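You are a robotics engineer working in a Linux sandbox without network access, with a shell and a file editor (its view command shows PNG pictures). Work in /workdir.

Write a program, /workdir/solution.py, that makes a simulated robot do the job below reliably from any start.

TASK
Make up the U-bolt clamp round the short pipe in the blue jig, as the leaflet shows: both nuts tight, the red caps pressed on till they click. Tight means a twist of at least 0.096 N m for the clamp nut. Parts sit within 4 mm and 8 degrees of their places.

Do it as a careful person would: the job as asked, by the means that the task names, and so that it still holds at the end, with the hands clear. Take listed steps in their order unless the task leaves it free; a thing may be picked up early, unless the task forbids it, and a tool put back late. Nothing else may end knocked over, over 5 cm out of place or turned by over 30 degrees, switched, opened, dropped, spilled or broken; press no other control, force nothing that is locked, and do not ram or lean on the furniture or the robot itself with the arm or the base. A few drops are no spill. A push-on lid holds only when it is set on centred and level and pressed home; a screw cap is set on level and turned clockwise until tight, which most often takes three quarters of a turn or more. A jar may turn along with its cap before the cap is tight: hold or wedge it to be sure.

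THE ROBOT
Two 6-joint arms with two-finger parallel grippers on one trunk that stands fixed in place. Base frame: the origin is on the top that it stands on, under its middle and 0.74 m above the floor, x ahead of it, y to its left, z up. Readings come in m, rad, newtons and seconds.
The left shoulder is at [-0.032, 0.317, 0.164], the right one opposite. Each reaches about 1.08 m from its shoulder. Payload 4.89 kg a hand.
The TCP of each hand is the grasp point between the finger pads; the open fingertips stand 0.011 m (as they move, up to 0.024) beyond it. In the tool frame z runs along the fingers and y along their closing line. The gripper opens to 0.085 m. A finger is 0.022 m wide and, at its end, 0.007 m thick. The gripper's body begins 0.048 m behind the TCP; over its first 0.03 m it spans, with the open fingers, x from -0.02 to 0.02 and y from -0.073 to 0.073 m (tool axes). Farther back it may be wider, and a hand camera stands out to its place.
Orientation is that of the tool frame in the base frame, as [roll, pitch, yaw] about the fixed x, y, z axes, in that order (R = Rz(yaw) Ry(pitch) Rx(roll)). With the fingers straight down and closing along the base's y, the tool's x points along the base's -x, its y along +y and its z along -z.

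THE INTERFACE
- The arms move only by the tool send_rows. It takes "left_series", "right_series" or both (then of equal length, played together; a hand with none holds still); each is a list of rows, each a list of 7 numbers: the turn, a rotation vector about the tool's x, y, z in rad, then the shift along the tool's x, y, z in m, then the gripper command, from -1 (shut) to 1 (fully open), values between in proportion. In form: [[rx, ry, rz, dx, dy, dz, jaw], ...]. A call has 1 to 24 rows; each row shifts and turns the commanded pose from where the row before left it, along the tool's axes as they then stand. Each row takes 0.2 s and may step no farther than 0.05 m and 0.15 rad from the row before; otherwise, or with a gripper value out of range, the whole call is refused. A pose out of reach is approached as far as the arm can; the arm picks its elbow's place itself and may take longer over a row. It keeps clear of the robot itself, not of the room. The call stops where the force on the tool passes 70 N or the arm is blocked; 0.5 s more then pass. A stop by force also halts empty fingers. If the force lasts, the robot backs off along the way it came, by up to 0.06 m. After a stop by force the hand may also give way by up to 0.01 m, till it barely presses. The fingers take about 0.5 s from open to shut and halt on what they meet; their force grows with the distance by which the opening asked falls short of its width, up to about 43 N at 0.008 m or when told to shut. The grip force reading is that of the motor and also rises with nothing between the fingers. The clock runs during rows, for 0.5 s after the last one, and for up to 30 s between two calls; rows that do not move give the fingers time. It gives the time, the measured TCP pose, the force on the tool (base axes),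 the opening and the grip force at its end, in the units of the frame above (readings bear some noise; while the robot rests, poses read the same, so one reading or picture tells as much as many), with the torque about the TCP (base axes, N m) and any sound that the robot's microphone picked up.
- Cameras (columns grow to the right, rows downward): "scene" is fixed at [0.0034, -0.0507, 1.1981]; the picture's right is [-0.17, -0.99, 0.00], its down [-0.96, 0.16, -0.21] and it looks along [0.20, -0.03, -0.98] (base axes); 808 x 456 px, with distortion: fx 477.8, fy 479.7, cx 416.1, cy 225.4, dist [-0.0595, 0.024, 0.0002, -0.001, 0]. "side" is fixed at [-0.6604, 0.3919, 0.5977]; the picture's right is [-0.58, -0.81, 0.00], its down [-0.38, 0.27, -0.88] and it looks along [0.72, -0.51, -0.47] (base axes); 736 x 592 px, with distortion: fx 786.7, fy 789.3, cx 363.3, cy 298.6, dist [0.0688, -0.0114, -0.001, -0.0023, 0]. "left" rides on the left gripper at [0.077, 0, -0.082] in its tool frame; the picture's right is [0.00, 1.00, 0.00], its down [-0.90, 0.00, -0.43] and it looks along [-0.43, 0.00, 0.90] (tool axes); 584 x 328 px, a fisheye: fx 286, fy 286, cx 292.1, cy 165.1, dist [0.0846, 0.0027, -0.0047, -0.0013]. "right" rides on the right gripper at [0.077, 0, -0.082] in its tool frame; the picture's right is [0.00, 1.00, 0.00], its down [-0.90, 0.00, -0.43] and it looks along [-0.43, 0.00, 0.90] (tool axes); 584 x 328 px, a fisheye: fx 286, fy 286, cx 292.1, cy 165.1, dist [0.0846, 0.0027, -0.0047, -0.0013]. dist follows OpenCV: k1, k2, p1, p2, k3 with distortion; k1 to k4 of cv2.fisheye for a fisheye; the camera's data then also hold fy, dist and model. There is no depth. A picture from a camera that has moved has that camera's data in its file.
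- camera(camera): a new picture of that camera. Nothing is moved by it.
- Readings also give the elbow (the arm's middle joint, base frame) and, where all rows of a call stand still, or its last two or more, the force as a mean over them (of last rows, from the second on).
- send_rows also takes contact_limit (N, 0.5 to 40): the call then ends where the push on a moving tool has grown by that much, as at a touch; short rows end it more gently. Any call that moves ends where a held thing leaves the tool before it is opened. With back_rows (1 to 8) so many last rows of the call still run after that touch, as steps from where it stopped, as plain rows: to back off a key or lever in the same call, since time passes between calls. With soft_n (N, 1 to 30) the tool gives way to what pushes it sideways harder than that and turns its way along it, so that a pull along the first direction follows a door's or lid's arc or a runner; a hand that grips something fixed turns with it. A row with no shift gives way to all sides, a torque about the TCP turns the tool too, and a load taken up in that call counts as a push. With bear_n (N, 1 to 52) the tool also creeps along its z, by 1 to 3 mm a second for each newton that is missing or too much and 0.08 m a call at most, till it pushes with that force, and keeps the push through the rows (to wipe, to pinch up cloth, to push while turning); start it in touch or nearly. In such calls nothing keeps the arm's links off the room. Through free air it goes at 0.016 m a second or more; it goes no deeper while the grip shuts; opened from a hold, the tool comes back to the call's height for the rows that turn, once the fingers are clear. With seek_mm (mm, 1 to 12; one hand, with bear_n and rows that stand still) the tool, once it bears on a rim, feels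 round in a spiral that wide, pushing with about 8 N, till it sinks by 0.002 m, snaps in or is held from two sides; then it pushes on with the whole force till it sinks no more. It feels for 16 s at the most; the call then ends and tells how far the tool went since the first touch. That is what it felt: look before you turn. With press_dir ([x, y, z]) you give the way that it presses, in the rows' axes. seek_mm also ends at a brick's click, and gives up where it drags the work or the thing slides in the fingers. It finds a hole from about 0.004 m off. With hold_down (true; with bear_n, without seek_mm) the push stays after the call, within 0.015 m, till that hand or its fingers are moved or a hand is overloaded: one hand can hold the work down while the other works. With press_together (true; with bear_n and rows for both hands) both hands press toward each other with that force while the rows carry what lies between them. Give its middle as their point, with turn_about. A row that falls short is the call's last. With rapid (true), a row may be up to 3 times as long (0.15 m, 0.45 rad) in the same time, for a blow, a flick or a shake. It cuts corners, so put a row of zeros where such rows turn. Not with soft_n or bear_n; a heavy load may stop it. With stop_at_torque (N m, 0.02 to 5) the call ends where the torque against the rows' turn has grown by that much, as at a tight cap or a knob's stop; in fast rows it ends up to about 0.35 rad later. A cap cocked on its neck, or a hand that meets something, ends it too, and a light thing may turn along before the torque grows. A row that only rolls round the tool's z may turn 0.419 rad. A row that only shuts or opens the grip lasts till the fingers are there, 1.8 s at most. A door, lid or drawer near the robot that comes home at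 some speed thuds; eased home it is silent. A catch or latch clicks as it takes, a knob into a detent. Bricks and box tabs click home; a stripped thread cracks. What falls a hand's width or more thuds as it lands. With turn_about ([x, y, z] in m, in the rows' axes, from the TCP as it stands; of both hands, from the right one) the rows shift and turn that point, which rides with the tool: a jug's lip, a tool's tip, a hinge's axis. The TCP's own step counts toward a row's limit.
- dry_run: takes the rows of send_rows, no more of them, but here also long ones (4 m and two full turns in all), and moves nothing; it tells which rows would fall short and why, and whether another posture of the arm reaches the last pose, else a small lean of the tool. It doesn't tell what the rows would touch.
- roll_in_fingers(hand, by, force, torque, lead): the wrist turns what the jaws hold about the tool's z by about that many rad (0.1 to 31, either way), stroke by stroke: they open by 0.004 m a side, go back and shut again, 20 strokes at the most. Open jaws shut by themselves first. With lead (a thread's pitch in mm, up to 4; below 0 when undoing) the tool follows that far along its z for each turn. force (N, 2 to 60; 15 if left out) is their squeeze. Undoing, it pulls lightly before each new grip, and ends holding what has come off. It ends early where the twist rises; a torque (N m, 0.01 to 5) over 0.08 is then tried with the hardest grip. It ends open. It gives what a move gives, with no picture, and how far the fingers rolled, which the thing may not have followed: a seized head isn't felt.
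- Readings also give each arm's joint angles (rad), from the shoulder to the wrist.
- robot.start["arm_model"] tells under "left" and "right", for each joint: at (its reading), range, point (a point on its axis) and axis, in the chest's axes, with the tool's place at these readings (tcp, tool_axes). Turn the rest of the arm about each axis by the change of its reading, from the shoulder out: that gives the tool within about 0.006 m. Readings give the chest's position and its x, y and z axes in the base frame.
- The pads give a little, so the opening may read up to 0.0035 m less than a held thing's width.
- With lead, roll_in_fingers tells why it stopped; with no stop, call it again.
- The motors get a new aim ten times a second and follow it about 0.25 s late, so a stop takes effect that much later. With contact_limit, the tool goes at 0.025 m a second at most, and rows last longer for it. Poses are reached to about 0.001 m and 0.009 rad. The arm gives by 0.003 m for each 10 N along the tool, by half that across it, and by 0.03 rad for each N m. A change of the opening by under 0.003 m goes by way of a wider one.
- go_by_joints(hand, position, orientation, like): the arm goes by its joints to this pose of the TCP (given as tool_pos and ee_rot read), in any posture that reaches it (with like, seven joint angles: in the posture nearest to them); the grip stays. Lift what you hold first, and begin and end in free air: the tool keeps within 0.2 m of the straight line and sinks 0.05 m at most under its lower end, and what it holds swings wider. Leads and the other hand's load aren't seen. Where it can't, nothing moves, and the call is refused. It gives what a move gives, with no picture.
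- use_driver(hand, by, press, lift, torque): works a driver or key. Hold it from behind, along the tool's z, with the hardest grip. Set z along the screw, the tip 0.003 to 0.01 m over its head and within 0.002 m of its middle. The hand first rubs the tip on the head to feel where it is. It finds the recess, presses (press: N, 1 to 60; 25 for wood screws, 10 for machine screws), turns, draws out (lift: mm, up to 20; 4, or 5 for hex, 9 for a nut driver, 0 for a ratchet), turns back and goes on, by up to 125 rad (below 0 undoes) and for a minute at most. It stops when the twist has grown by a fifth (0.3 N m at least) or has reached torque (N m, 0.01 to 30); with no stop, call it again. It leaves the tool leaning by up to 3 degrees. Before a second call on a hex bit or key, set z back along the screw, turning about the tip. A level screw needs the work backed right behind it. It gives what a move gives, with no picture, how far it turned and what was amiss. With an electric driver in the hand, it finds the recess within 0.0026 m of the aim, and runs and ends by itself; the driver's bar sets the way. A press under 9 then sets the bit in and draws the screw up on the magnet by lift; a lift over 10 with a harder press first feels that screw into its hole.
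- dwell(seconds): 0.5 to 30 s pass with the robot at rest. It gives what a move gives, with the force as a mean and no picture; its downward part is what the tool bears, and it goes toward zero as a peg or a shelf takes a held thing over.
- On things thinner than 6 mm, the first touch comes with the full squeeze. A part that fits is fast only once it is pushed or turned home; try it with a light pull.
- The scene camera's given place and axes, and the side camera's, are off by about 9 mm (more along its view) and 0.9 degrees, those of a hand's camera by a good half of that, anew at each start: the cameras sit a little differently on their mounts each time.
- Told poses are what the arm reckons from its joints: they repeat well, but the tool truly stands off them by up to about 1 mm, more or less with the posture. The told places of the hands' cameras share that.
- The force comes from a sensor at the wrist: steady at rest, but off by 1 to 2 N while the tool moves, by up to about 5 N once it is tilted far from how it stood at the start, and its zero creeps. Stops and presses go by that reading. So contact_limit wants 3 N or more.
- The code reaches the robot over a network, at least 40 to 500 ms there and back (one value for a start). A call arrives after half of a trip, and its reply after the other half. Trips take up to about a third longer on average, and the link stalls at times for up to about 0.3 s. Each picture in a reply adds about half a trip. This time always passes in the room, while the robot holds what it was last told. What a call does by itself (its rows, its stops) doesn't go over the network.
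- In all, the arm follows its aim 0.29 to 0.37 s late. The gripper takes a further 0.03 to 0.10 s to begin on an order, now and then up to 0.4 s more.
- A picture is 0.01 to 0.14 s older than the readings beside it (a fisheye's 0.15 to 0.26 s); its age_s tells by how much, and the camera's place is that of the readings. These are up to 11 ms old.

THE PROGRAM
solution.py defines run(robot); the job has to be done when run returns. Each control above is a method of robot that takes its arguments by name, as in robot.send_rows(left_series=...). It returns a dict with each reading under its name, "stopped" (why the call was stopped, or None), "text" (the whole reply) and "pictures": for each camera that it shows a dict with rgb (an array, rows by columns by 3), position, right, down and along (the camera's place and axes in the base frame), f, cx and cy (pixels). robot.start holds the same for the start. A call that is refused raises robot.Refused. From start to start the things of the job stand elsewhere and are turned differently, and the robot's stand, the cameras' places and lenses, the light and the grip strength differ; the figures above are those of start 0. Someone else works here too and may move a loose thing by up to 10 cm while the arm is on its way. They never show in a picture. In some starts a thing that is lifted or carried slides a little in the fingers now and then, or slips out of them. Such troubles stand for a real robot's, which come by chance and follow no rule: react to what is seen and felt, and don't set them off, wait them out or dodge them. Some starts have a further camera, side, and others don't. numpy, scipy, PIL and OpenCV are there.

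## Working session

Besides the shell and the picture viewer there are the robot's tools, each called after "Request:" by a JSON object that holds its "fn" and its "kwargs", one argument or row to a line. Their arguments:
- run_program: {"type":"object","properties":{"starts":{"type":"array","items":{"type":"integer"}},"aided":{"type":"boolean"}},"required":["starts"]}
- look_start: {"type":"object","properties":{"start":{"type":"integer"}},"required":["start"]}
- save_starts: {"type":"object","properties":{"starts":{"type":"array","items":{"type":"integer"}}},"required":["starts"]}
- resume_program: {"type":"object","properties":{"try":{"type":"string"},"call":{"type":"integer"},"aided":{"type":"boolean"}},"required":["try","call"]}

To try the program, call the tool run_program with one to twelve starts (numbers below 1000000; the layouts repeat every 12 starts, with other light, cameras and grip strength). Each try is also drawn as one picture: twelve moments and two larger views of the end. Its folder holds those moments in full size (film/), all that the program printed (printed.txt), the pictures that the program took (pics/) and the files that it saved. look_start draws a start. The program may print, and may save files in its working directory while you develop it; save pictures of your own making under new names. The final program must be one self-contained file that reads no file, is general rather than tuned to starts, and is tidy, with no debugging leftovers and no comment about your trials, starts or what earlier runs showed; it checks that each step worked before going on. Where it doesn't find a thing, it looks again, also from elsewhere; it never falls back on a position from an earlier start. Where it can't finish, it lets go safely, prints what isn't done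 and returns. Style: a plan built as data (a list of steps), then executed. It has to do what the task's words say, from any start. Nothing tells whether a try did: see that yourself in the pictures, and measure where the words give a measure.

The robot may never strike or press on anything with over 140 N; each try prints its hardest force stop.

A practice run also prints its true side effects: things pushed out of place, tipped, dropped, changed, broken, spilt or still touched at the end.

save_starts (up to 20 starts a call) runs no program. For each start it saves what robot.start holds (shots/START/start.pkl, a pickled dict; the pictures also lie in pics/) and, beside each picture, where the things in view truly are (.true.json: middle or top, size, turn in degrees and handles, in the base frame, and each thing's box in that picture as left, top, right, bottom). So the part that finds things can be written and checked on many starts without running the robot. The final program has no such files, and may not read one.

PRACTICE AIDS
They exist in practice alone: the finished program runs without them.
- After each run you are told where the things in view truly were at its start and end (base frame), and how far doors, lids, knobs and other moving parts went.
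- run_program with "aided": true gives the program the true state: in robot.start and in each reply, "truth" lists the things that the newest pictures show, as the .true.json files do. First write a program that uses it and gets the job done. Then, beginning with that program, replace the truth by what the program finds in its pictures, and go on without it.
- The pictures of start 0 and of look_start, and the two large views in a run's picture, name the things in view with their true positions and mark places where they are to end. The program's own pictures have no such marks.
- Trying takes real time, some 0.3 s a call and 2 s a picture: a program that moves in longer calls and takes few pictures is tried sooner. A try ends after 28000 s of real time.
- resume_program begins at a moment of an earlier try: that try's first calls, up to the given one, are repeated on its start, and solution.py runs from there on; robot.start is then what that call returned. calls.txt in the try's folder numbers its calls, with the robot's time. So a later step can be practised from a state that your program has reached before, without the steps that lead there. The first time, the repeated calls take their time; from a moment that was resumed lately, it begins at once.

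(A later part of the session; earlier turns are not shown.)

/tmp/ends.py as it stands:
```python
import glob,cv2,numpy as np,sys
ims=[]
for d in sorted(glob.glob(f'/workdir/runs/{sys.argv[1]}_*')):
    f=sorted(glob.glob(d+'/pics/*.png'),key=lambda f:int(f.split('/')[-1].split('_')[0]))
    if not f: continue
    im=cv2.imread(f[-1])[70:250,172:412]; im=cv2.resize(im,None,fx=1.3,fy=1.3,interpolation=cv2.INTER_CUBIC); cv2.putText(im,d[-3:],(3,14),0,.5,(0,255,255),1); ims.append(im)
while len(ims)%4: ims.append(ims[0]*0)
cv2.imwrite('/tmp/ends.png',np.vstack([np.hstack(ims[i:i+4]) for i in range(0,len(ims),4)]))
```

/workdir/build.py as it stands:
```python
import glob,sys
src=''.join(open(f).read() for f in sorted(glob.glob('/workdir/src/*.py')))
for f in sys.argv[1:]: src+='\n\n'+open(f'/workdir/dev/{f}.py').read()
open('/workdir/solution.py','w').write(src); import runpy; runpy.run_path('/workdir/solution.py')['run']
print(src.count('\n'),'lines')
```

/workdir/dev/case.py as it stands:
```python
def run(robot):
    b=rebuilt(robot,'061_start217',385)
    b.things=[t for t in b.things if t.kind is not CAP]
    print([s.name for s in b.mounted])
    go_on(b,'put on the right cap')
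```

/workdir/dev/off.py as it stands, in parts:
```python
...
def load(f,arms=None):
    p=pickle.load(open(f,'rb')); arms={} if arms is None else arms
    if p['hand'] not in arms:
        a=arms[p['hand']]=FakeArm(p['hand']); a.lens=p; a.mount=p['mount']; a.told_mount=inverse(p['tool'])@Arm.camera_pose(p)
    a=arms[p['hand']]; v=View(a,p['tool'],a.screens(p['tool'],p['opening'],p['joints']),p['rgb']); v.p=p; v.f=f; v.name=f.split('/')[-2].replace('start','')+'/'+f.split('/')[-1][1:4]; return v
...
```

```bash
cd /workdir && head -60 runs/062_start217/log.txt | grep -v "settle<settle" | cut -c1-170; python dev/lint.py; OMP_NUM_THREADS=1 timeout 550 python dev/feas.py 0 1 2 3 4 5 6 7 8 9 10 11 2>&1 | grep -i "fail\|error\|trace" ; echo done
```

```text
STEP put on the right cap #2
#4 follow<travel<search l 1257.5 cpu2 [198.3 -80.3 200.6] F [0.4, 0.0, -1.4] op 0.0032 0.1  
#5 look search<fetch<mount
    keep v5 washer board [ 240.8 -314.1] 0.91 err 1.2
    keep v5 holder [136.4 127.4] 0.92 err 2.4
    scan v5 cap [73.8 32.8] 0.80 err 1.8
#7 follow<park<may_descend l 1277.5 cpu16 [-76.9 167.4 708.2] F [0.8, 0.0, -0.5] op 0.0032 0.1  
#8 jaws<may_descend<choose_grasp r 1279.0 cpu16 [-207.7 -323.   706.9] F [-0.8, 1.0, -0.2] op 0.0244 0.1  
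GRASP cap right 0 relay tight [76. 35. 28.] [-0.27 -0.27 -0.92]
#11 follow<travel<come_down r 1285.5 cpu16 [116.1  83.  431.8] F [-0.9, 0.9, -0.5] op 0.0244 0.0  
#12 follow<travel<come_down r 1288.8 cpu16 [113.9  70.8 150.1] F [-0.4, 1.0, -1.0] op 0.0244 0.0  
#13 look come_down<pick_up<pick_up
    keep v13 cap [74.6 31.5] 0.83 err 0.8
#15 feel<come_down<pick_up r 1295.2 cpu17 [90.8 48.2 73. ] F [-0.8, 0.6, -1.1] op 0.0244 0.0  
#16 look come_down<pick_up<pick_up
    keep v16 cap [74.1 31.2] 0.69 err 0.3
#18 feel<come_down<pick_up r 1297.4 cpu17 [90.8 48.2 73. ] F [-0.5, 0.6, -0.8] op 0.0244 0.1  
    AIM [88.5 45.6 67.5]
#21 feel<come_down<pick_up r 1303.4 cpu17 [77.2 33.9 28.2] F [-0.3, 0.4, -1.0] op 0.0244 0.0  
#22 jaws<close_on<pick_up r 1304.7 cpu17 [77.3 34.  28.3] F [-0.2, 0.5, -1.6] op 0.0156 37.8  
#23 glide<pick_up<pick_up r 1306.6 cpu17 [83.3 39.5 47.8] F [-1.1, 0.6, -1.6] op 0.0156 37.4  
#24 glide<rise<pick_up r 1308.7 cpu17 [112.9  70.  150.9] F [-1.1, 0.4, -0.9] op 0.0156 37.6  
#25 jaws<may_descend<free_place r 1310.4 cpu17 [112.7  70.  150.8] F [-1.4, 0.7, -0.9] op 0.0156 37.7  
#28 follow<travel<put_down r 1316.8 cpu17 [122.3 -72.4 155.6] F [-0.3, 1.6, 0.0] op 0.0156 37.4  
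#29 follow<travel<put_down r 1319.9 cpu17 [ 107.8 -116.8  150.9] F [0.1, 1.0, -0.1] op 0.0156 37.8  
#30 look put_down<fetch<mount
    FIT measure_grip v30 cap 0.53 d [-1.   0.3 -0. ] [0. 0. 0.] true-fit [ 0.6 -0.6 -0. ] tilt 1
    GRIP cap est [-0.7  0.3  0.7] true-est [ 0.6 -0.6 -0. ] tilt 1 yaw -10 toolx [-0.9  0. ]
#31 feel<put_down<fetch r 1326.2 cpu17 [ 105.6 -116.9   56.5] F [-0.8, 1.2, -0.3] op 0.0156 37.7  
#32 feel<put_down<fetch r 1328.1 cpu17 [ 104.8 -117.1   40.4] F [0.0, 1.1, 0.1] op 0.0156 37.7  
#33 feel<lower<lower r 1331.0 cpu17 [ 105.  -116.8   28. ] F [-0.5, 0.7, -0.1] op 0.0156 38.0 TOUCH 
    LOWER cap left 0.1
#34 jaws<release<put_down r 1332.3 cpu17 [ 105.1 -116.8   27.9] F [-0.5, 0.4, -0.4] op 0.028 0.2  
#35 glide<rise<put_down r 1334.5 cpu17 [ 104.4 -117.4  150.1] F [-0.3, 1.0, -1.0] op 0.028 0.1  
#36 jaws<may_descend<choose_grasp r 1336.1 cpu18 [ 104.4 -117.4  150. ] F [-0.2, 1.1, -0.6] op 0.0328 0.0  
GRASP cap right 0 plain roomy [ 111. -117.   27.] [ 0.  0. -1.]
#38 follow<travel<come_down r 1338.2 cpu18 [ 110.7 -116.6  150. ] F [-0.5, 1.1, -0.2] op 0.0328 0.1  
#39 look come_down<pick_up<pick_up
    keep v39 cap [ 108.  -115.9] 0.84 err 1.5
#41 feel<come_down<pick_up r 1344.2 cpu18 [ 108.6 -116.5   71.7] F [-0.2, 0.9, 0.3] op 0.0328 0.2  
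#42 look come_down<pick_up<pick_up
    keep v42 cap [ 108.7 -116.1] 0.83 err 1.0
#44 feel<come_down<pick_up r 1346.4 cpu18 [ 109.4 -116.5   71.8] F [-0.7, 0.9, 0.2] op 0.0328 0.1  
    AIM [ 108.7 -116.1   67.5]
#48 feel<come_down<pick_up r 1353.5 cpu18 [ 108.6 -116.5   27.1] F [-1.2, 0.6, 0.1] op 0.0328 0.1  
#49 jaws<close_on<pick_up r 1355.0 cpu18 [ 108.5 -116.5   27. ] F [-0.8, 0.8, 0.0] op 0.0156 34.7  
#50 glide<pick_up<pick_up r 1356.9 cpu18 [ 108.5 -116.6   46.8] F [-0.6, 0.5, -0.8] op 0.0156 34.1  
#51 glide<rise<pick_up r 1359.0 cpu18 [ 108.  -116.7  148.8] F [-1.0, 0.5, -0.2] op 0.0156 34.2  
#52 follow<travel<insert r 1360.8 cpu18 [ 189.7 -108.1  148.8] F [-0.6, 0.3, -0.6] op 0.0156 34.6  
#53 look insert<mount<carry_out
    FIT measure_grip v53 cap 0.64 d [-0.5  0.4  0. ] [0. 0. 0.] true-fit [ 0.2 -0.5  0. ] tilt 0
    GRIP cap est [-0.5  0.4 -0.5] true-est [ 0.2 -0.5  0. ] tilt 0 yaw -10 toolx [-1.  0.]
    FIT measure_studs v53 U-bolt 0.72 d [-0.3  0.   0. ] [ 4.7 -0.  -0.2] true-fit [  0.4  -0.5 -34. ] tilt 1
#54 glide<insert<mount r 1362.7 cpu18 [ 188.7 -106.6  149. ] F [-0.4, 0.0, -0.8] op 0.0156 35.0  
    AIM [ 189.  -106.3  131.1]
undefined ['refusal', 'setback']
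unused ['_']
undefined global top self
long []
done
```

```bash
cd /workdir && python build.py && python dev/lint.py && head -30 solution.py && grep -n -i "truth\|open(\|pickle\|import os\|log(" solution.py; rm -rf /tmp/src_063; cp -r src /tmp/src_063; cp solution.py /tmp/solution_063.py
```

```text
2023 lines
undefined ['refusal', 'setback']
unused ['_']
undefined global top self
long []
"""Make up a U-bolt clamp round a short pipe in a jig, with two arms and their hand cameras.

Parts are found by fitting their edges to the pictures, moves are planned against a
model of the arms and the bench, and the job itself is the list of steps in PLAN.
Poses are 4 x 4 matrices. Lengths are in metres, but the parts are drawn in millimetres.
"""
import contextlib
import functools
import itertools
from dataclasses import dataclass, replace

import cv2
import numpy as np
from numpy.lib.stride_tricks import sliding_window_view
from scipy.optimize import least_squares
from scipy.spatial import ConvexHull
from scipy.spatial.transform import Rotation

MM = 0.001
PI = np.pi
X, Y, Z = np.eye(3)
inverse = np.linalg.inv


class Setback(Exception):
    """An action did not work out; the step may be tried again."""


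# ---------------------------------------------------------------- geometry

571:        contrast = np.log(light[2:].mean(0) / light[:2].max(0)).clip(-0.05)
581:        return np.percentile(np.log(light[2:].mean(0) / light[:2].mean(0)), 25).clip(-0.2, 0.35)
```

Request:
{"fn": "run_program", "kwargs": {
  "starts": [224,225,226,227,228,229,230,231,232,233,234,235]
}}

```text
start 224: the program ran to its end; ended at 1200 s after 514 calls; force stops 0; side effects: none; picture: runs/063_start224/film.png
truly, at the start (base frame, m): u-bolt middle [0.157, 0.112, 0.051], turned -63.0 degrees; short pipe middle [0.245, 0.042, 0.021], turned -111.0 degrees; saddle middle [0.06, 0.255, 0.008], turned 143.0 degrees; clamp washer middle [0.25, -0.282, 0.027], turned -76.0 degrees; clamp washer middle [0.264, -0.336, 0.027], turned -76.0 degrees; clamp nut middle [0.088, -0.069, 0.005], turned -13.0 degrees; red thread cap middle [0.154, -0.22, 0.008], turned 162.0 degrees; clamp nut middle [0.052, -0.273, 0.005], turned 147.0 degrees; red thread cap middle [0.282, -0.094, 0.008], turned 164.0 degrees; leaflet middle [0.446, -0.095, 0.133], turned -81.0 degrees; rack post middle [0.261, -0.664, 0.128], turned -90.0 degrees; washer board middle [0.257, -0.309, 0.015], turned -76.0 degrees
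truly, at the end (base frame, m): u-bolt middle [0.19, -0.08, 0.051], turned -90.0 degrees; short pipe middle [0.189, -0.08, 0.042], turned -91.0 degrees; saddle middle [0.19, -0.079, 0.063], turned 89.0 degrees; clamp washer middle [0.191, -0.051, 0.072], turned -32.0 degrees; clamp washer middle [0.19, -0.106, 0.074], turned -53.0 degrees; clamp nut middle [0.19, -0.107, 0.081], turned -91.0 degrees; red thread cap middle [0.19, -0.106, 0.095], turned -153.0 degrees; clamp nut middle [0.19, -0.051, 0.079], turned -151.0 degrees; red thread cap middle [0.19, -0.05, 0.094], turned -152.0 degrees
find the jig: not to be seen: jig
put on the left nut: the nut is not where it was seen
put on the left nut: the nut is not where it was seen
The clamp is made up: both nuts are tight and both caps have clicked.

start 225: the program ran to its end; ended at 1218 s after 561 calls; force stops 0; side effects: none; picture: runs/063_start225/film.png
truly, at the start (base frame, m): u-bolt middle [0.201, 0.088, 0.051], turned -61.0 degrees; short pipe middle [0.316, 0.292, 0.021], turned 110.0 degrees; saddle middle [0.319, 0.187, 0.008], turned 80.0 degrees; clamp washer middle [0.216, -0.274, 0.027], turned -90.0 degrees; clamp washer middle [0.216, -0.33, 0.027], turned -90.0 degrees; clamp nut middle [0.004, -0.281, 0.005], turned -58.0 degrees; red thread cap middle [0.234, -0.211, 0.008], turned 43.0 degrees; clamp nut middle [0.129, -0.259, 0.005], turned 89.0 degrees; red thread cap middle [0.241, -0.176, 0.008], turned 2.0 degrees; leaflet middle [0.472, -0.113, 0.133], turned -89.0 degrees; rack post middle [0.261, -0.664, 0.128], turned -90.0 degrees; rack post middle [0.261, -0.736, 0.128], turned -90.0 degrees; washer board middle [0.216, -0.302, 0.015], turned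 -90.0 degrees
truly, at the end (base frame, m): u-bolt middle [0.19, -0.079, 0.051], turned -90.0 degrees; short pipe middle [0.19, -0.08, 0.042], turned 91.0 degrees; saddle middle [0.191, -0.079, 0.063], turned 90.0 degrees; clamp washer middle [0.19, -0.051, 0.072], turned -69.0 degrees; clamp washer middle [0.191, -0.107, 0.074], turned -89.0 degrees; clamp nut middle [0.191, -0.107, 0.081], turned -31.0 degrees; red thread cap middle [0.191, -0.05, 0.094], turned -35.0 degrees; clamp nut middle [0.191, -0.051, 0.079], turned 90.0 degrees; red thread cap middle [0.191, -0.106, 0.095], turned -94.0 degrees
put on the left cap: the cap does not lie on its seat
put on the right cap: the cap slipped out of the fingers
The clamp is made up: both nuts are tight and both caps have clicked.

start 226: the program ran to its end; ended at 1228 s after 508 calls; force stops 0; side effects: none; picture: runs/063_start226/film.png
truly, at the start (base frame, m): u-bolt middle [0.26, 0.151, 0.051], turned -72.0 degrees; short pipe middle [0.371, 0.317, 0.021], turned -90.0 degrees; saddle middle [0.054, 0.109, 0.008], turned 76.0 degrees; clamp washer middle [0.232, -0.222, 0.027], turned -114.0 degrees; clamp washer middle [0.209, -0.274, 0.027], turned -114.0 degrees; clamp nut middle [0.259, -0.117, 0.005], turned -169.0 degrees; clamp nut middle [0.1, -0.11, 0.005], turned -72.0 degrees; red thread cap middle [0.11, -0.026, 0.008], turned 109.0 degrees; rack post middle [0.261, -0.614, 0.128], turned -90.0 degrees; leaflet middle [0.459, -0.069, 0.133], turned -87.0 degrees; washer board middle [0.22, -0.248, 0.015], turned -114.0 degrees; rack post middle [0.261, -0.686, 0.128], turned -90.0 degrees; post holder middle [0.265, -0.65, 0.015], turned -90.0 degrees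; black holder middle [0.26, 0.151, 0.026], turned -72.0 degrees
truly, at the end (base frame, m): u-bolt middle [0.19, -0.03, 0.051], turned -90.0 degrees; short pipe middle [0.189, -0.03, 0.042], turned -89.0 degrees; saddle middle [0.19, -0.031, 0.063], turned 91.0 degrees; clamp washer middle [0.19, -0.003, 0.074], turned -16.0 degrees; clamp washer middle [0.19, -0.059, 0.072], turned -85.0 degrees; clamp nut middle [0.19, -0.059, 0.079], turned -151.0 degrees; red thread cap middle [0.19, -0.004, 0.095], turned -126.0 degrees; clamp nut middle [0.19, -0.003, 0.081], turned -91.0 degrees; red thread cap middle [0.19, -0.06, 0.094], turned 122.0 degrees
put the saddle over the legs: the saddle slipped out of the fingers
The clamp is made up: both nuts are tight and both caps have clicked.

start 227: the program ran to its end; ended at 1061 s after 467 calls; force stops 0; side effects: none; picture: runs/063_start227/film.png
truly, at the start (base frame, m): u-bolt middle [0.171, 0.108, 0.051], turned -120.0 degrees; short pipe middle [0.04, 0.274, 0.021], turned -8.0 degrees; saddle middle [0.329, 0.287, 0.008], turned 5.0 degrees; clamp washer middle [0.087, -0.245, 0.027], turned -51.0 degrees; clamp washer middle [0.122, -0.288, 0.027], turned -51.0 degrees; clamp nut middle [0.078, -0.129, 0.005], turned 16.0 degrees; red thread cap middle [0.082, -0.089, 0.008], turned -25.0 degrees; clamp nut middle [0.277, -0.163, 0.005], turned -121.0 degrees; red thread cap middle [0.235, -0.405, 0.008], turned 140.0 degrees; leaflet middle [0.434, -0.065, 0.133], turned -94.0 degrees; black holder middle [0.171, 0.107, 0.026], turned -120.0 degrees
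truly, at the end (base frame, m): u-bolt middle [0.19, -0.081, 0.051], turned -90.0 degrees; short pipe middle [0.191, -0.08, 0.042], turned -89.0 degrees; saddle middle [0.19, -0.081, 0.063], turned -89.0 degrees; clamp washer middle [0.19, -0.052, 0.073], turned 175.0 degrees; clamp washer middle [0.191, -0.108, 0.073], turned -96.0 degrees; clamp nut middle [0.19, -0.053, 0.081], turned 30.0 degrees; red thread cap middle [0.191, -0.053, 0.095], turned 22.0 degrees; clamp nut middle [0.191, -0.109, 0.08], turned -149.0 degrees; red thread cap middle [0.191, -0.109, 0.094], turned 156.0 degrees
The clamp is made up: both nuts are tight and both caps have clicked.

start 228: the program ran to its end; ended at 1793 s after 803 calls; force stops 0; side effects: none; picture: runs/063_start228/film.png
truly, at the start (base frame, m): u-bolt middle [0.207, 0.146, 0.051], turned -82.0 degrees; short pipe middle [0.296, 0.295, 0.021], turned 52.0 degrees; saddle middle [0.001, 0.165, 0.008], turned 68.0 degrees; clamp washer middle [0.164, -0.155, 0.027], turned -75.0 degrees; clamp washer middle [0.178, -0.209, 0.027], turned -75.0 degrees; clamp nut middle [0.131, -0.323, 0.005], turned 49.0 degrees; red thread cap middle [0.065, -0.266, 0.008], turned 102.0 degrees; clamp nut middle [0.238, 0.049, 0.005], turned -153.0 degrees; red thread cap middle [-0.004, -0.282, 0.008], turned 28.0 degrees; leaflet middle [0.413, -0.057, 0.133], turned -76.0 degrees; rack post middle [0.211, -0.614, 0.128], turned -90.0 degrees; rack post middle [0.211, -0.686, 0.128], turned -90.0 degrees; post holder middle [0.215, -0.65, 0.015], turned -90.0 degrees; black holder middle [0.208, 0.146, 0.026], turned -82.0 degrees; washer board middle [0.171, -0.182, 0.015], turned -75.0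 degrees; yellow sign middle [0.101, -0.69, 0.03], turned -90.0 degrees
truly, at the end (base frame, m): u-bolt middle [0.14, -0.029, 0.051], turned -90.0 degrees; short pipe middle [0.141, -0.03, 0.042], turned -90.0 degrees; saddle middle [0.14, -0.029, 0.063], turned -91.0 degrees; clamp washer middle [0.14, -0.001, 0.072], turned 18.0 degrees; clamp washer middle [0.14, -0.057, 0.074], turned -27.0 degrees; clamp nut middle [0.141, -0.057, 0.081], turned -31.0 degrees; red thread cap middle [0.141, -0.057, 0.095], turned 110.0 degrees; clamp nut middle [0.141, -0.001, 0.08], turned 150.0 degrees; red thread cap middle [0.141, -0.001, 0.094], turned 133.0 degrees
find the jig: not to be seen: jig
find the jig: not to be seen: jig
find the jig: not to be seen: jig
find the jig: the views from the right hand disagree
put on the left cap: the cap slipped out of the fingers
The clamp is made up: both nuts are tight and both caps have clicked.

start 229: the program ran to its end; ended at 1169 s after 458 calls; force stops 0; side effects: none; picture: runs/063_start229/film.png
truly, at the start (base frame, m): u-bolt middle [0.136, 0.124, 0.051], turned -59.0 degrees; short pipe middle [0.292, 0.063, 0.021], turned 50.0 degrees; saddle middle [0.283, 0.229, 0.008], turned 131.0 degrees; clamp washer middle [0.246, -0.287, 0.027], turned -99.0 degrees; clamp washer middle [0.237, -0.342, 0.027], turned -99.0 degrees; clamp nut middle [0.261, -0.067, 0.005], turned 19.0 degrees; red thread cap middle [0.107, -0.029, 0.008], turned -89.0 degrees; clamp nut middle [0.046, -0.244, 0.005], turned 156.0 degrees; red thread cap middle [0.148, -0.006, 0.008], turned -65.0 degrees; leaflet middle [0.463, -0.014, 0.133], turned -87.0 degrees; washer board middle [0.241,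 -0.314, 0.015], turned -99.0 degrees
truly, at the end (base frame, m): u-bolt middle [0.19, -0.079, 0.051], turned -90.0 degrees; short pipe middle [0.189, -0.08, 0.042], turned 90.0 degrees; saddle middle [0.19, -0.08, 0.063], turned 90.0 degrees; clamp washer middle [0.19, -0.051, 0.072], turned -47.0 degrees; clamp washer middle [0.19, -0.107, 0.074], turned -104.0 degrees; clamp nut middle [0.19, -0.051, 0.079], turned 29.0 degrees; red thread cap middle [0.19, -0.106, 0.096], turned -44.0 degrees; clamp nut middle [0.19, -0.107, 0.081], turned 149.0 degrees; red thread cap middle [0.19, -0.051, 0.094], turned -20.0 degrees
The clamp is made up: both nuts are tight and both caps have clicked.

start 230: the program ran to its end; ended at 1155 s after 463 calls; force stops 0; side effects: none; picture: runs/063_start230/film.png
truly, at the start (base frame, m): u-bolt middle [0.166, 0.09, 0.051], turned -87.0 degrees; short pipe middle [0.084, 0.049, 0.021], turned 2.0 degrees; saddle middle [0.305, 0.145, 0.008], turned -149.0 degrees; clamp washer middle [0.233, -0.263, 0.027], turned -99.0 degrees; clamp washer middle [0.224, -0.319, 0.027], turned -99.0 degrees; clamp nut middle [0.341, -0.142, 0.005], turned -163.0 degrees; red thread cap middle [0.307, -0.322, 0.008], turned -111.0 degrees; clamp nut middle [0.082, -0.113, 0.005], turned 88.0 degrees; red thread cap middle [0.32, -0.387, 0.008], turned 7.0 degrees; leaflet middle [0.484, -0.165, 0.133], turned -94.0 degrees; rack post middle [0.261, -0.664, 0.128], turned -90.0 degrees; rack post middle [0.261, -0.736, 0.128], turned -90.0 degrees; post holder middle [0.265, -0.7, 0.015], turned -90.0 degrees
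truly, at the end (base frame, m): u-bolt middle [0.191, -0.079, 0.051], turned -90.0 degrees; short pipe middle [0.19, -0.079, 0.042], turned -90.0 degrees; saddle middle [0.19, -0.079, 0.063], turned -90.0 degrees; clamp washer middle [0.191, -0.051, 0.072], turned -68.0 degrees; clamp washer middle [0.19, -0.107, 0.074], turned -93.0 degrees; clamp nut middle [0.191, -0.107, 0.08], turned -151.0 degrees; red thread cap middle [0.192, -0.051, 0.094], turned -98.0 degrees; clamp nut middle [0.191, -0.051, 0.08], turned 31.0 degrees; red thread cap middle [0.192, -0.106, 0.096], turned 54.0 degrees
put on the left nut: the nut is not where it was seen
The clamp is made up: both nuts are tight and both caps have clicked.

start 231: the simulator could not run this start; take another

start 232: the program ran to its end; ended at 1071 s after 463 calls; force stops 0; side effects: none; picture: runs/063_start232/film.png
truly, at the start (base frame, m): u-bolt middle [0.224, 0.102, 0.051], turned -96.0 degrees; short pipe middle [0.108, 0.107, 0.021], turned 120.0 degrees; saddle middle [0.045, -0.103, 0.008], turned 112.0 degrees; clamp washer middle [0.235, -0.328, 0.027], turned -104.0 degrees; clamp washer middle [0.222, -0.382, 0.027], turned -104.0 degrees; clamp nut middle [0.081, -0.189, 0.005], turned -43.0 degrees; red thread cap middle [0.252, -0.178, 0.008], turned 34.0 degrees; clamp nut middle [0.259, 0.009, 0.005], turned -135.0 degrees; red thread cap middle [0.166, -0.217, 0.008], turned 160.0 degrees; leaflet middle [0.438, 0.011, 0.133], turned -98.0 degrees; rack post middle [0.261, -0.664, 0.128], turned -90.0 degrees; rack post middle [0.261, -0.736, 0.128], turned -90.0 degrees; post holder middle [0.265, -0.7, 0.015], turned -90.0 degrees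; washer board middle [0.228, -0.355, 0.015], turned -104.0 degrees; black holder middle [0.225, 0.102, 0.026], turned -96.0 degrees
truly, at the end (base frame, m): u-bolt middle [0.191, -0.079, 0.051], turned -90.0 degrees; short pipe middle [0.189, -0.08, 0.042], turned 91.0 degrees; saddle middle [0.19, -0.079, 0.063], turned 90.0 degrees; clamp washer middle [0.191, -0.051, 0.072], turned -63.0 degrees; clamp washer middle [0.191, -0.107, 0.074], turned -65.0 degrees; clamp nut middle [0.191, -0.051, 0.079], turned -29.0 degrees; red thread cap middle [0.191, -0.05, 0.094], turned 18.0 degrees; clamp nut middle [0.191, -0.107, 0.081], turned -89.0 degrees; red thread cap middle [0.191, -0.106, 0.095], turned 176.0 degrees
put on the left nut: the fingers did not close squarely on the nut
The clamp is made up: both nuts are tight and both caps have clicked.

start 233: the program ran to its end; ended at 1289 s after 539 calls; force stops 0; side effects: none; picture: runs/063_start233/film.png
truly, at the start (base frame, m): u-bolt middle [0.25, 0.151, 0.051], turned -76.0 degrees; short pipe middle [0.027, 0.094, 0.021], turned 95.0 degrees; saddle middle [0.375, 0.29, 0.008], turned 120.0 degrees; clamp washer middle [0.233, -0.261, 0.027], turned -93.0 degrees; clamp washer middle [0.23, -0.317, 0.027], turned -93.0 degrees; clamp nut middle [0.4, -0.342, 0.005], turned -5.0 degrees; red thread cap middle [0.194, -0.17, 0.008], turned -46.0 degrees; clamp nut middle [0.067, -0.058, 0.005], turned 100.0 degrees; red thread cap middle [0.041, -0.264, 0.008], turned 8.0 degrees; leaflet middle [0.457, -0.029, 0.133], turned -93.0 degrees; rack post middle [0.261, -0.614, 0.128], turned -90.0 degrees; rack post middle [0.261, -0.686, 0.128], turned -90.0 degrees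; black holder middle [0.25, 0.151, 0.026], turned -76.0 degrees
truly, at the end (base frame, m): u-bolt middle [0.19, -0.029, 0.051], turned -90.0 degrees; short pipe middle [0.188, -0.03, 0.042], turned 88.0 degrees; saddle middle [0.19, -0.029, 0.063], turned 89.0 degrees; clamp washer middle [0.19, -0.001, 0.072], turned -2.0 degrees; clamp washer middle [0.19, -0.056, 0.074], turned -96.0 degrees; clamp nut middle [0.19, -0.001, 0.079], turned 31.0 degrees; red thread cap middle [0.19, -0.001, 0.095], turned -31.0 degrees; clamp nut middle [0.19, -0.057, 0.081], turned -31.0 degrees; red thread cap middle [0.19, -0.056, 0.095], turned 53.0 degrees
put the saddle over the legs: the fingers did not close squarely on the saddle
The clamp is made up: both nuts are tight and both caps have clicked.

start 234: the program ran to its end; ended at 1284 s after 555 calls; force stops 0; side effects: none; picture: runs/063_start234/film.png
truly, at the start (base frame, m): u-bolt middle [0.285, 0.073, 0.051], turned -91.0 degrees; short pipe middle [0.097, 0.16, 0.021], turned -114.0 degrees; saddle middle [0.303, -0.123, 0.008], turned -147.0 degrees; clamp washer middle [0.272, -0.242, 0.027], turned -71.0 degrees; clamp washer middle [0.289, -0.295, 0.027], turned -71.0 degrees; clamp nut middle [0.101, -0.229, 0.005], turned -173.0 degrees; red thread cap middle [0.138, -0.32, 0.008], turned -48.0 degrees; clamp nut middle [-0.019, -0.347, 0.005], turned 139.0 degrees; red thread cap middle [0.087, -0.16, 0.008], turned 76.0 degrees; leaflet middle [0.483, -0.113, 0.133], turned -97.0 degrees; rack post middle [0.261, -0.664, 0.128], turned -90.0 degrees; rack post middle [0.261, -0.736, 0.128], turned -90.0 degrees; black holder middle [0.286, 0.073, 0.026], turned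 -91.0 degrees; post holder middle [0.265, -0.7, 0.015], turned -90.0 degrees; yellow sign middle [0.151, -0.74, 0.03], turned -90.0 degrees; washer board middle [0.28, -0.268, 0.015], turned -71.0 degrees
truly, at the end (base frame, m): u-bolt middle [0.19, -0.08, 0.051], turned -90.0 degrees; short pipe middle [0.189, -0.08, 0.042], turned -89.0 degrees; saddle middle [0.19, -0.08, 0.063], turned -90.0 degrees; clamp washer middle [0.19, -0.053, 0.073], turned -117.0 degrees; clamp washer middle [0.19, -0.109, 0.073], turned -9.0 degrees; clamp nut middle [0.191, -0.053, 0.08], turned -150.0 degrees; red thread cap middle [0.191, -0.109, 0.094], turned -97.0 degrees; clamp nut middle [0.19, -0.109, 0.08], turned -30.0 degrees; red thread cap middle [0.191, -0.053, 0.095], turned 104.0 degrees
put the saddle over the legs: the saddle is not where it was seen
The clamp is made up: both nuts are tight and both caps have clicked.

start 235: the program ran to its end; ended at 1321 s after 538 calls; force stops 0; side effects: none; picture: runs/063_start235/film.png
truly, at the start (base frame, m): u-bolt middle [0.287, 0.115, 0.051], turned -88.0 degrees; short pipe middle [0.278, -0.01, 0.021], turned -1.0 degrees; saddle middle [0.063, -0.096, 0.008], turned -45.0 degrees; clamp washer middle [0.302, -0.264, 0.027], turned -74.0 degrees; clamp washer middle [0.318, -0.318, 0.027], turned -74.0 degrees; clamp nut middle [-0.018, -0.178, 0.005], turned -38.0 degrees; red thread cap middle [0.291, -0.123, 0.008], turned 81.0 degrees; clamp nut middle [0.291, -0.166, 0.005], turned 39.0 degrees; red thread cap middle [0.116, -0.304, 0.008], turned -11.0 degrees; rack post middle [0.261, -0.664, 0.128], turned -90.0 degrees; rack post middle [0.261, -0.736, 0.128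], turned -90.0 degrees; leaflet middle [0.459, 0.036, 0.133], turned -89.0 degrees; post holder middle [0.265, -0.7, 0.015], turned -90.0 degrees; washer board middle [0.31, -0.291, 0.015], turned -74.0 degrees; black holder middle [0.287, 0.115, 0.026], turned -88.0 degrees; yellow sign middle [0.151, -0.74, 0.03], turned -90.0 degrees
truly, at the end (base frame, m): u-bolt middle [0.19, -0.079, 0.051], turned -91.0 degrees; short pipe middle [0.19, -0.08, 0.042], turned 87.0 degrees; saddle middle [0.19, -0.079, 0.063], turned -92.0 degrees; clamp washer middle [0.189, -0.051, 0.072], turned 70.0 degrees; clamp washer middle [0.189, -0.107, 0.073], turned 58.0 degrees; clamp nut middle [0.19, -0.107, 0.081], turned -149.0 degrees; red thread cap middle [0.19, -0.051, 0.094], turned 67.0 degrees; clamp nut middle [0.19, -0.051, 0.08], turned 28.0 degrees; red thread cap middle [0.19, -0.107, 0.095], turned 95.0 degrees
lay the pipe between its legs: the pipe slipped out of the fingers
The clamp is made up: both nuts are tight and both caps have clicked.
```

```bash
cd /workdir; python /tmp/ends.py 063; cat /tmp/ps.py; ls runs/063_start228/pics | head -20; cat src/c_vision.py
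```

```text
import cv2,numpy as np,sys,glob
d,lo,hi=sys.argv[1:4]; ims=[]
for f in sorted(glob.glob(f'/workdir/runs/{d}/pics/*.png')):
    n=int(f.split('/')[-1].split('_')[0])
    if int(lo)<=n<=int(hi):
        im=cv2.resize(cv2.imread(f),(438,246),interpolation=cv2.INTER_AREA); cv2.putText(im,f.split('/')[-1][:-4],(3,14),0,.5,(0,255,255),1); ims.append(im)
ims=ims[:12]
while len(ims)%3: ims.append(ims[0]*0)
cv2.imwrite('/tmp/m.png',np.vstack([np.hstack(ims[i:i+3]) for i in range(0,len(ims),3)]))
000_left.json
000_left.png
000_right.json
000_right.png
000_scene.json
000_scene.png
000_side.json
000_side.png
001_right.json
001_right.png
002_left.json
002_left.png
010_right.json
010_right.png
013_right.json
013_right.png
017_right.json
017_right.png
021_right.json
021_right.png


# ---------------------------------------------------------------- seeing

CELL, TILE, DIRECTIONS = 1.5 * MM, 54, 8
MAP_CORNER, MAP_CELLS = np.array([-0.24, -0.72]), np.array([600, 920])


class Sight:
    """What a hand's camera takes in from one pose of the hand."""

    def __init__(self, arm, tool, screens):
        self.arm, self.lens, self.tool, self.screens = arm, arm.lens, tool, screens

    @property
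    def eye(self):
        return carry(self.tool, self.arm.mount[:3, 3])

    def spread(self, angle):
        """How far from the picture's middle a ray at this angle falls, in focal lengths."""
        k = np.append(self.lens.get('dist', []), np.zeros(5))
        if self.lens.get('model') == 'fisheye':
            return angle * np.polyval([k[3], k[2], k[1], k[0], 1], angle ** 2)
        slope = np.tan(angle)
        return slope * np.polyval([k[4], k[1], k[0], 1], slope ** 2)

    def project(self, points):
        local = carry(inverse(self.tool @ self.arm.mount), points)
        aside = length(local[..., :2]) + 1e-12
        scale = self.spread(np.arctan2(aside, local[..., 2]).clip(0, 1.4)) / aside
        focus = self.lens['f'], self.lens.get('fy', self.lens['f'])
        return local[..., :2] * scale[..., None] * focus + (self.lens['cx'], self.lens['cy'])

    def shows(self, points, screens=(), border=3):
        pixels = self.project(points)
        seen = ((pixels > border) & (pixels + border < self.lens['rgb'].shape[1::-1])).all(-1)
        seen[seen] = ~screened(points[seen], self.eye, [*self.screens, *screens])
        return seen

    def displays(self, thing, screens, share):
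        """Whether this share of the thing's outline is in sight, and not too far aslant."""
        shape, pose = thing.kind.shape, thing.pose
        seen = self.shows(carry(pose, shape.outline(carry(inverse(pose), self.eye))[0]), screens)
        steep = max(unit(self.eye - point)[2] for point in (thing.centre, pose[:3, 3]))
        close_up = not thing.kind.large and length(self.eye - thing.centre) < 0.19
        return seen.sum() > share * len(seen) and steep > (0.53 if close_up else 0.7)

    def covers(self, spots, screens=(), radius=0.02):
        """Which spots of the bench show whole, and not too far aslant to make out a part."""
        rims = (spots[:, None] + circle(0.01 * Z, radius, count=4)).reshape(-1, 3)
        whole = self.shows(rims, screens).reshape(-1, 4).all(1)
        return whole & (unit(self.eye - spots)[:, 2] > 0.74)


class View(Sight):
    """A picture from a hand's camera."""

    def __init__(self, arm, tool, screens, rgb):
        super().__init__(arm, tool, screens)
        self.rgb = cv2.GaussianBlur(rgb.astype(np.float32), (0, 0), 0.7)
        self.slopes = np.gradient(self.rgb, axis=(1, 0))
        self.grain = np.percentile(length(np.hypot(*self.slopes)), 40)
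        self.grey = np.median(self.rgb[:len(rgb) * 2 // 3].reshape(-1, 3), axis=0)

    def outline(self, shape, pose, screens=()):
        """The shape's visible edge points, and the edges' normals in the picture."""
        points, tangents = shape.outline(carry(inverse(pose), self.eye))
        seen = self.shows(carry(pose, points), screens)
        points, tangents = points[seen], tangents[seen]
        run = self.project(carry(pose, points + MM * tangents)) - self.project(carry(pose, points))
        return points, unit(run[:, ::-1] * (1, -1))

    def coloured(self, kind, pose, screens=()):
        """Whether the picture has the kind's colour just inside its outline."""
        points, _ = self.outline(kind.shape, pose, screens)
        if not len(points):
            return False
        inside = carry(pose, 0.8 * points + 0.2 * kind.shape.edges[:, :3].mean(0))
        patch = sampled(self.rgb, self.project(inside)[None])[0]
        return tinted(kind.colour, *(np.median(patch, axis=0) + 4) / (self.grey + 4))

    def matches(self, shape, pose, reach, screens=()):
        """For each edge point, the nearest clear edge of the picture within reach (pixels)."""
        points, normals = self.outline(shape, pose, screens)
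        if not len(points):
            return points, normals, normals, np.zeros(0)
        pixels = self.project(carry(pose, points))
        steps = np.arange(-reach - 0.5, reach + 0.51, 0.5)
        grid = pixels[:, None] + steps[:, None] * normals[:, None]
        right, down = (sampled(slope, grid, cv2.INTER_CUBIC) for slope in self.slopes)
        cos, sin = normals.T[..., None, None]
        slope, askew = length(right * cos + down * sin), length(right * sin - down * cos)[:, 1:-1]
        before, peak, after = slope[:, :-2], slope[:, 1:-1], slope[:, 2:]
        offset = steps[1:-1] + (before - after) / np.minimum(before - 2 * peak + after, -1e-6) / 4
        strength = np.where((peak >= before) & (peak >= after) & (peak > askew), peak, 0)
        best = np.arange(len(points)), (strength * np.exp(-(steps[1:-1] / reach) ** 2)).argmax(1)
        weights = (strength ** 2 / (strength ** 2 + 2 * askew ** 2 + (2.5 * self.grain) ** 2))[best]
        return points, normals, pixels + offset[best].clip(-9, 9)[:, None] * normals, weights

    def gleam(self, shape, poses, seen=slice(None)):
        """For each pose, how clearly the shape's bars show as light streaks with darker sides."""
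        bars = shape.bars[seen]
        points, ahead = carry(poses, bars[:, :3]), carry(poses, bars[:, :3] + bars[:, 3:6])
        across = unit(np.cross(ahead - points, self.eye - points))
        light = np.array([sampled(self.rgb, self.project(points + aside * MM * across))[..., :2]
                          for aside in (-7, 7, -2.5, 0, 2.5)]).mean(-1) + 8
        contrast = np.log(light[2:].mean(0) / light[:2].max(0)).clip(-0.05)
        return (contrast / (np.abs(contrast) + 0.15)).mean(-1)

    def bulge(self, pose):
        """How much lighter a pipe at this pose shows along its middle than along its sides."""
        spine, axis = carry(pose, PIPE.shape.bars[:, :3]), pose[:3, 0]
        across = unit(np.cross(axis, self.eye - spine)) * PIPE.width / 2
        skin = np.array([spine + np.sin(angle) * across + np.cos(angle) * np.cross(across, axis)
                         for angle in (-1, 1, -0.4, 0, 0.4)])
        light = sampled(self.rgb, self.project(skin)).mean(-1) + 8
        return np.percentile(np.log(light[2:].mean(0) / light[:2].mean(0)), 25).clip(-0.2, 0.35)

    def gapes(self, top):
        """Whether a standing cap shows its dark mouth at its top."""
        middle, rim = sampled(self.rgb, self.project([circle(top, 0.0025), circle(top, 0.007)]))
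        return np.median(middle[:, 0]) < 0.72 * np.percentile(rim[:, 0], 80)

    def edge_map(self, screens):
        """How clear an edge each cell of the bench top shows, for each direction of edge."""
        ticks = [low + np.arange(1.5, count, 4) * CELL for low, count in zip(MAP_CORNER, MAP_CELLS)]
        coarse = np.stack(np.meshgrid(*ticks, [0.0], indexing='ij'), -1)[:, :, 0]
        seen = self.shows(coarse.reshape(-1, 3), screens).reshape(coarse.shape[:2])
        pixels, seen = (cv2.resize(part.astype(np.float32), None, fx=4, fy=4)
                        for part in (self.project(coarse), seen))
        plan = cv2.GaussianBlur(sampled(self.rgb, pixels), (0, 0), 0.6)
        slope_x, slope_y = np.gradient(plan, axis=(0, 1))
        xx, xy, yy = (np.einsum('ijk,ijk->ij', a, b) for a, b in
                      ((slope_x, slope_x), (slope_x, slope_y), (slope_y, slope_y)))
        layers = []
        for angle in np.arange(DIRECTIONS) * PI / DIRECTIONS:
            along = xx * np.cos(angle) ** 2 + xy * np.sin(2 * angle) + yy * np.sin(angle) ** 2
            clear = (xx + yy - 3 * along).clip(0) / (xx + yy + (2 * self.grain) ** 2)
            clear = np.where(seen > 0.9, clear, 0.1).astype(np.float32)
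            layers.append((clear + cv2.dilate(clear, np.ones((3, 3)))) / 2)
        return sliding_window_view(np.array(layers), (TILE, TILE), axis=(1, 2))

    def proposals(self, edge_map, shape, poses, tiles):
        """Shifted copies of these poses where the shape matches the map, the best first."""
        found, eye = [], self.eye
        steep = unit(eye - tiles)[:, 2]
        for tile in tiles[(self.shows(tiles, border=-40) & (steep > 0.62)) | (steep > 0.8)]:
            scores = []
            for pose in (moved(pose, tile) for pose in poses):
                points, tangents = shape.outline(carry(inverse(pose), eye))
                rays = carry(pose, [points, points + MM * tangents]) - eye
                stretch = -eye[2] / rays[..., 2:]
                spots, ahead = (eye + rays * stretch)[..., :2]
                layer = np.round(np.arctan2(*(ahead - spots).T[::-1]) * DIRECTIONS / PI).astype(int)
                cells = np.round((spots - MAP_CORNER) / CELL - TILE / 2).clip(0, MAP_CELLS - TILE)
                scores.append(edge_map[(layer % DIRECTIONS, *cells.astype(int).T)].sum(0)
                              / (len(spots) + 1))
            best, choice = np.max(scores, 0), np.argmax(scores, 0)
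            for cell in np.argwhere((best > 0.3) & (best == cv2.dilate(best, np.ones((9, 9))))):
                shift = np.append((cell - TILE / 2) * CELL / np.append(stretch, 1).mean(), 0)
                found.append((best[tuple(cell)], moved(poses[choice[tuple(cell)]], tile + shift)))
        taken = []
        for _, pose in sorted(found, key=lambda find: -find[0])[:80]:
            if all(length(pose[:3, 3] - place) > 0.005 for place in taken):
                taken.append(pose[:3, 3])
                yield pose


def sampled(image, pixels, method=cv2.INTER_LINEAR):
    return cv2.remap(image, pixels.astype(np.float32), None, method,
                     borderMode=cv2.BORDER_REPLICATE)


def misfit(view, pose, matches):
    points, normals, targets, _ = matches
    return ((view.project(carry(pose, points)) - targets) * normals).sum(1)


def support(view, pose, matches):
    """The share of a shape's edges that were found where they should be."""
    hits = matches[3] * (np.abs(misfit(view, pose, matches)) < 1)
    return hits.sum() / (len(hits) + 2)


def fit(view, shape, guess, slack, screens=(), axes=np.eye(3), reaches=(4, 2.5, 1.5)):
    """The pose near the guess that best lays the shape's edges on the picture's edges.

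    slack gives the likely error of the guess along and about the axes; 0 holds it.
    Returns the pose and its support.
    """
    spans = np.diag(slack)[:, np.nonzero(slack)[0]]
    state = np.zeros(spans.shape[1])

    def posed(values):
        return moved(guess, axes @ (spans @ values)[:3], axes @ (spans @ values)[3:])

    def errors(values):
        return np.append(misfit(view, posed(values), found) * found[3], 0.2 * values)

    for reach in reaches:
        found = view.matches(shape, posed(state), reach, screens)
        state = least_squares(errors, state, loss='cauchy', f_scale=reach / 3, max_nfev=8).x
    return posed(state), support(view, posed(state), found)


def best_fit(view, shape, guesses, slack, *args, **options):
    best = guesses[0], 0.0
    for guess in guesses:
        best = max(best, fit(view, shape, guess, slack, *args, **options), key=lambda f: f[1])
        if best[1] > 0.85:
            break
    return best


def around(pose, radius):
    """The pose, and four more that are shifted a little to each side."""
    return [pose] + [moved(pose, shift) for shift in circle(0 * Z, radius, count=4)]


def fit_resting(view, thing, screens, leaning):
    kind, guess = thing.kind, thing.pose
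    spin = 0 if kind.folds == ROUND and abs(guess[2, 2]) > 0.9 else 0.005 / kind.radius
    twists = [spin * Z, *circle(0 * Z, 0.1, count=4 * leaning)]
    starts = around(guess, 0.003) + [moved(guess, turn=twist) for twist in twists]
    slack = [0.004, 0.004, 0.002 * leaning, 0.15 * leaning, 0.15 * leaning, spin]
    pose, backing = best_fit(view, kind.shape, starts, slack, screens)
    if kind is PIPE:
        backing += 0.4 * view.bulge(pose)
    if kind is CAP and abs(pose[2, 2]) > 0.9:
        backing *= view.gapes(Thing(kind, pose).centre + 0.007 * Z) != thing.upright
    return Thing(kind, pose, backing * (1 if view.coloured(kind, pose, screens) else 0.6))


def fit_fallen(views, thing, solids):
    """Find how a bent bar lies by ever finer random nudges: flat, unless something props it up.

    One view is enough to keep track of it, but it takes two that agree to count as a find.
    """
    def refined(pose, freedom):
        def varied(nudge):
            return moved(pose @ to_middle, *nudge) @ inverse(to_middle)

        for spread in 0.87 ** np.arange(16):
            nudges = RANDOM.normal(0, spread, (120, 2, 3)) * [[0.005], [0.13]] * freedom
            poses = np.array([varied(nudge) for nudge in nudges])
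            gaps = solid_distances(carry(poses, spine), [*solids, beyond(-Z, 0)]).min(-1)
            scores = np.mean([view.gleam(kind.shape, poses, seen) for view, seen in sights], 0)
            scores -= 60 * (0.005 - gaps).clip(0).mean(-1)
            pose = varied(nudges[scores.argsort()[-8:]].mean(0))
        return pose

    kind = thing.kind
    spine, to_middle = kind.shape.bars[:, :3], frame(kind.shape.vertices.mean(0))
    sights = [(view, view.shows(carry(thing.pose, spine) + 0.008 * Z, solids)) for view in views]
    sights = [(view, seen) for view, seen in sights
              if seen.mean() > 0.6 and unit(view.eye - thing.centre)[2] > 0.7][-5:]
    if len(sights) < 2:
        glimpse = views[-1].gleam(kind.shape, thing.pose[None])[0]
        return replace(thing, support=min(glimpse, 0.7 * kind.support))
    pose = refined(thing.pose, 1)
    middle = carry(pose, to_middle[:3, 3]) * (1, 1, 0)
    flat = frame(middle, np.arctan2(pose[1, 2], pose[0, 2]) * Z) @ kind.resting(PI / 2)
    if solid_distances(carry(flat, spine), solids).min() > 0.003:
        pose = refined(flat @ turned(Z, PI * (pose[2, 0] > 0)), [X + Y, Z])
    backing = sorted(view.gleam(kind.shape, pose[None], seen)[0] for view, seen in sights)[-2]
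    return Thing(kind, pose, backing)


def sighting(view, shape, guess):
    """The edges of a thing that stands within a few centimetres of the guess."""
    place = guess[:3, 3]
    poses = [moved(guess, -place, yaw * Z) for yaw in np.linspace(-0.08, 0.08, 9)]
    guesses = list(view.proposals(view.edge_map(()), shape, poses, place[None]))[:2] + [guess]
    pose, _ = best_fit(view, shape, guesses, [0.01, 0.01, 0.005, 0, 0, 0.03], reaches=(5, 3, 2))
    return view.matches(shape, pose, 2)


def adjust_mount(arm, views, shape, guess):
    """Fit the camera's mount and a fixed thing's pose to several views; returns that pose."""
    def apply(state):
        arm.mount = arm.told_mount @ frame(0.004 * state[:3], 0.007 * state[3:6])
        return moved(guess, (*0.02 * state[6:8], 0), 0.05 * state[8] * Z)

    def errors(state):
        pose = apply(state)
        misfits = [misfit(view, pose, edges) * edges[3] for view, edges in zip(views, found)]
        return np.concatenate(misfits + [0.5 * state])

    state, found = np.zeros(9), [sighting(view, shape, guess) for view in views]
    for reach in (3, 2, 1.5, 1.5):
        state = least_squares(errors, state, loss='soft_l1', f_scale=0.4).x
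        pose = apply(state)
        found = [view.matches(shape, pose, reach) for view in views]
    if min(support(view, pose, edges) for view, edges in zip(views, found)) < 0.35:
        arm.mount = arm.told_mount
        raise Setback(f'the views from the {arm.hand} hand disagree')
    return pose
```

View /tmp/ends.png

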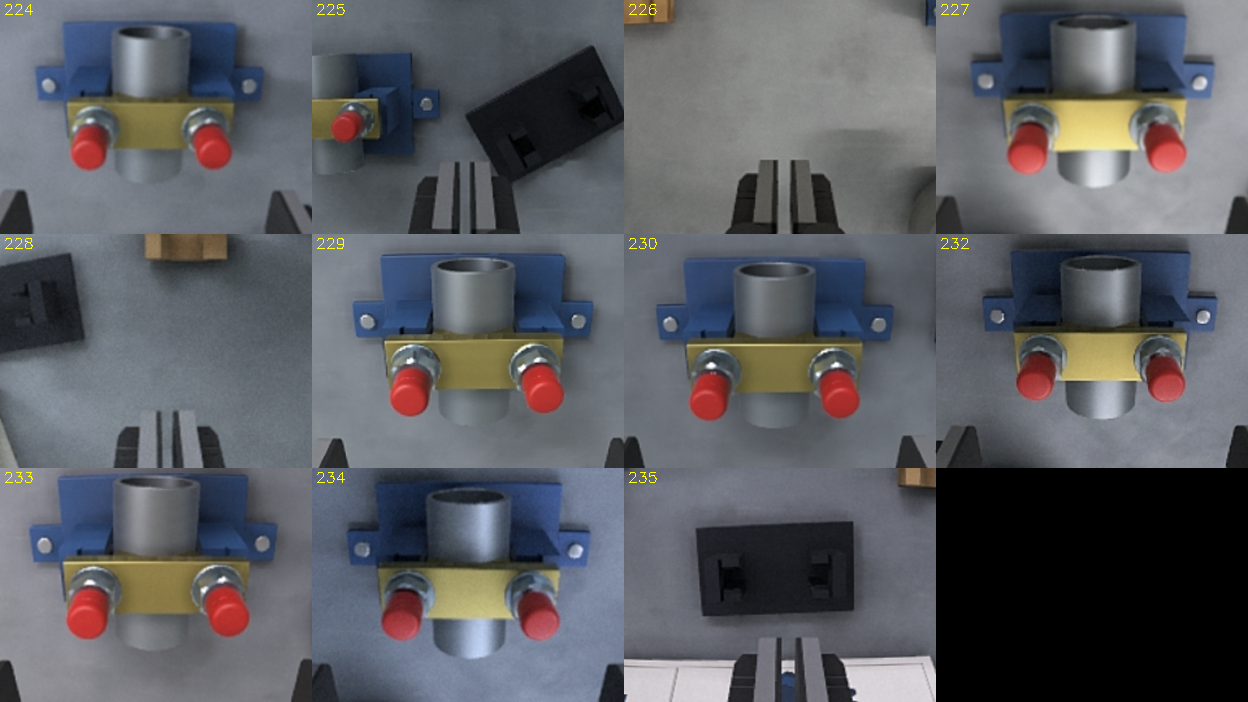

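```bash
cd /workdir && python - <<'EOF'
import cv2,glob,json,numpy as np
ims=[]
for s in (225,226,228,235):
    fs=sorted(glob.glob(f'runs/063_start{s}/pics/*.png'))
    f=[f for f in fs if abs(json.load(open(f[:-3]+'json'))['position'][2]-0.232)<0.004][-1]
    im=cv2.resize(cv2.imread(f)[60:240,172:412],(320,240)); cv2.putText(im,f'{s} {f[-13:]}',(3,14),0,.5,(0,255,255),1); ims.append(im)
cv2.imwrite('/tmp/e4.png',np.hstack(ims))
EOF
python /tmp/ps.py 063_start228 10 60
```

```text
(no output)
```

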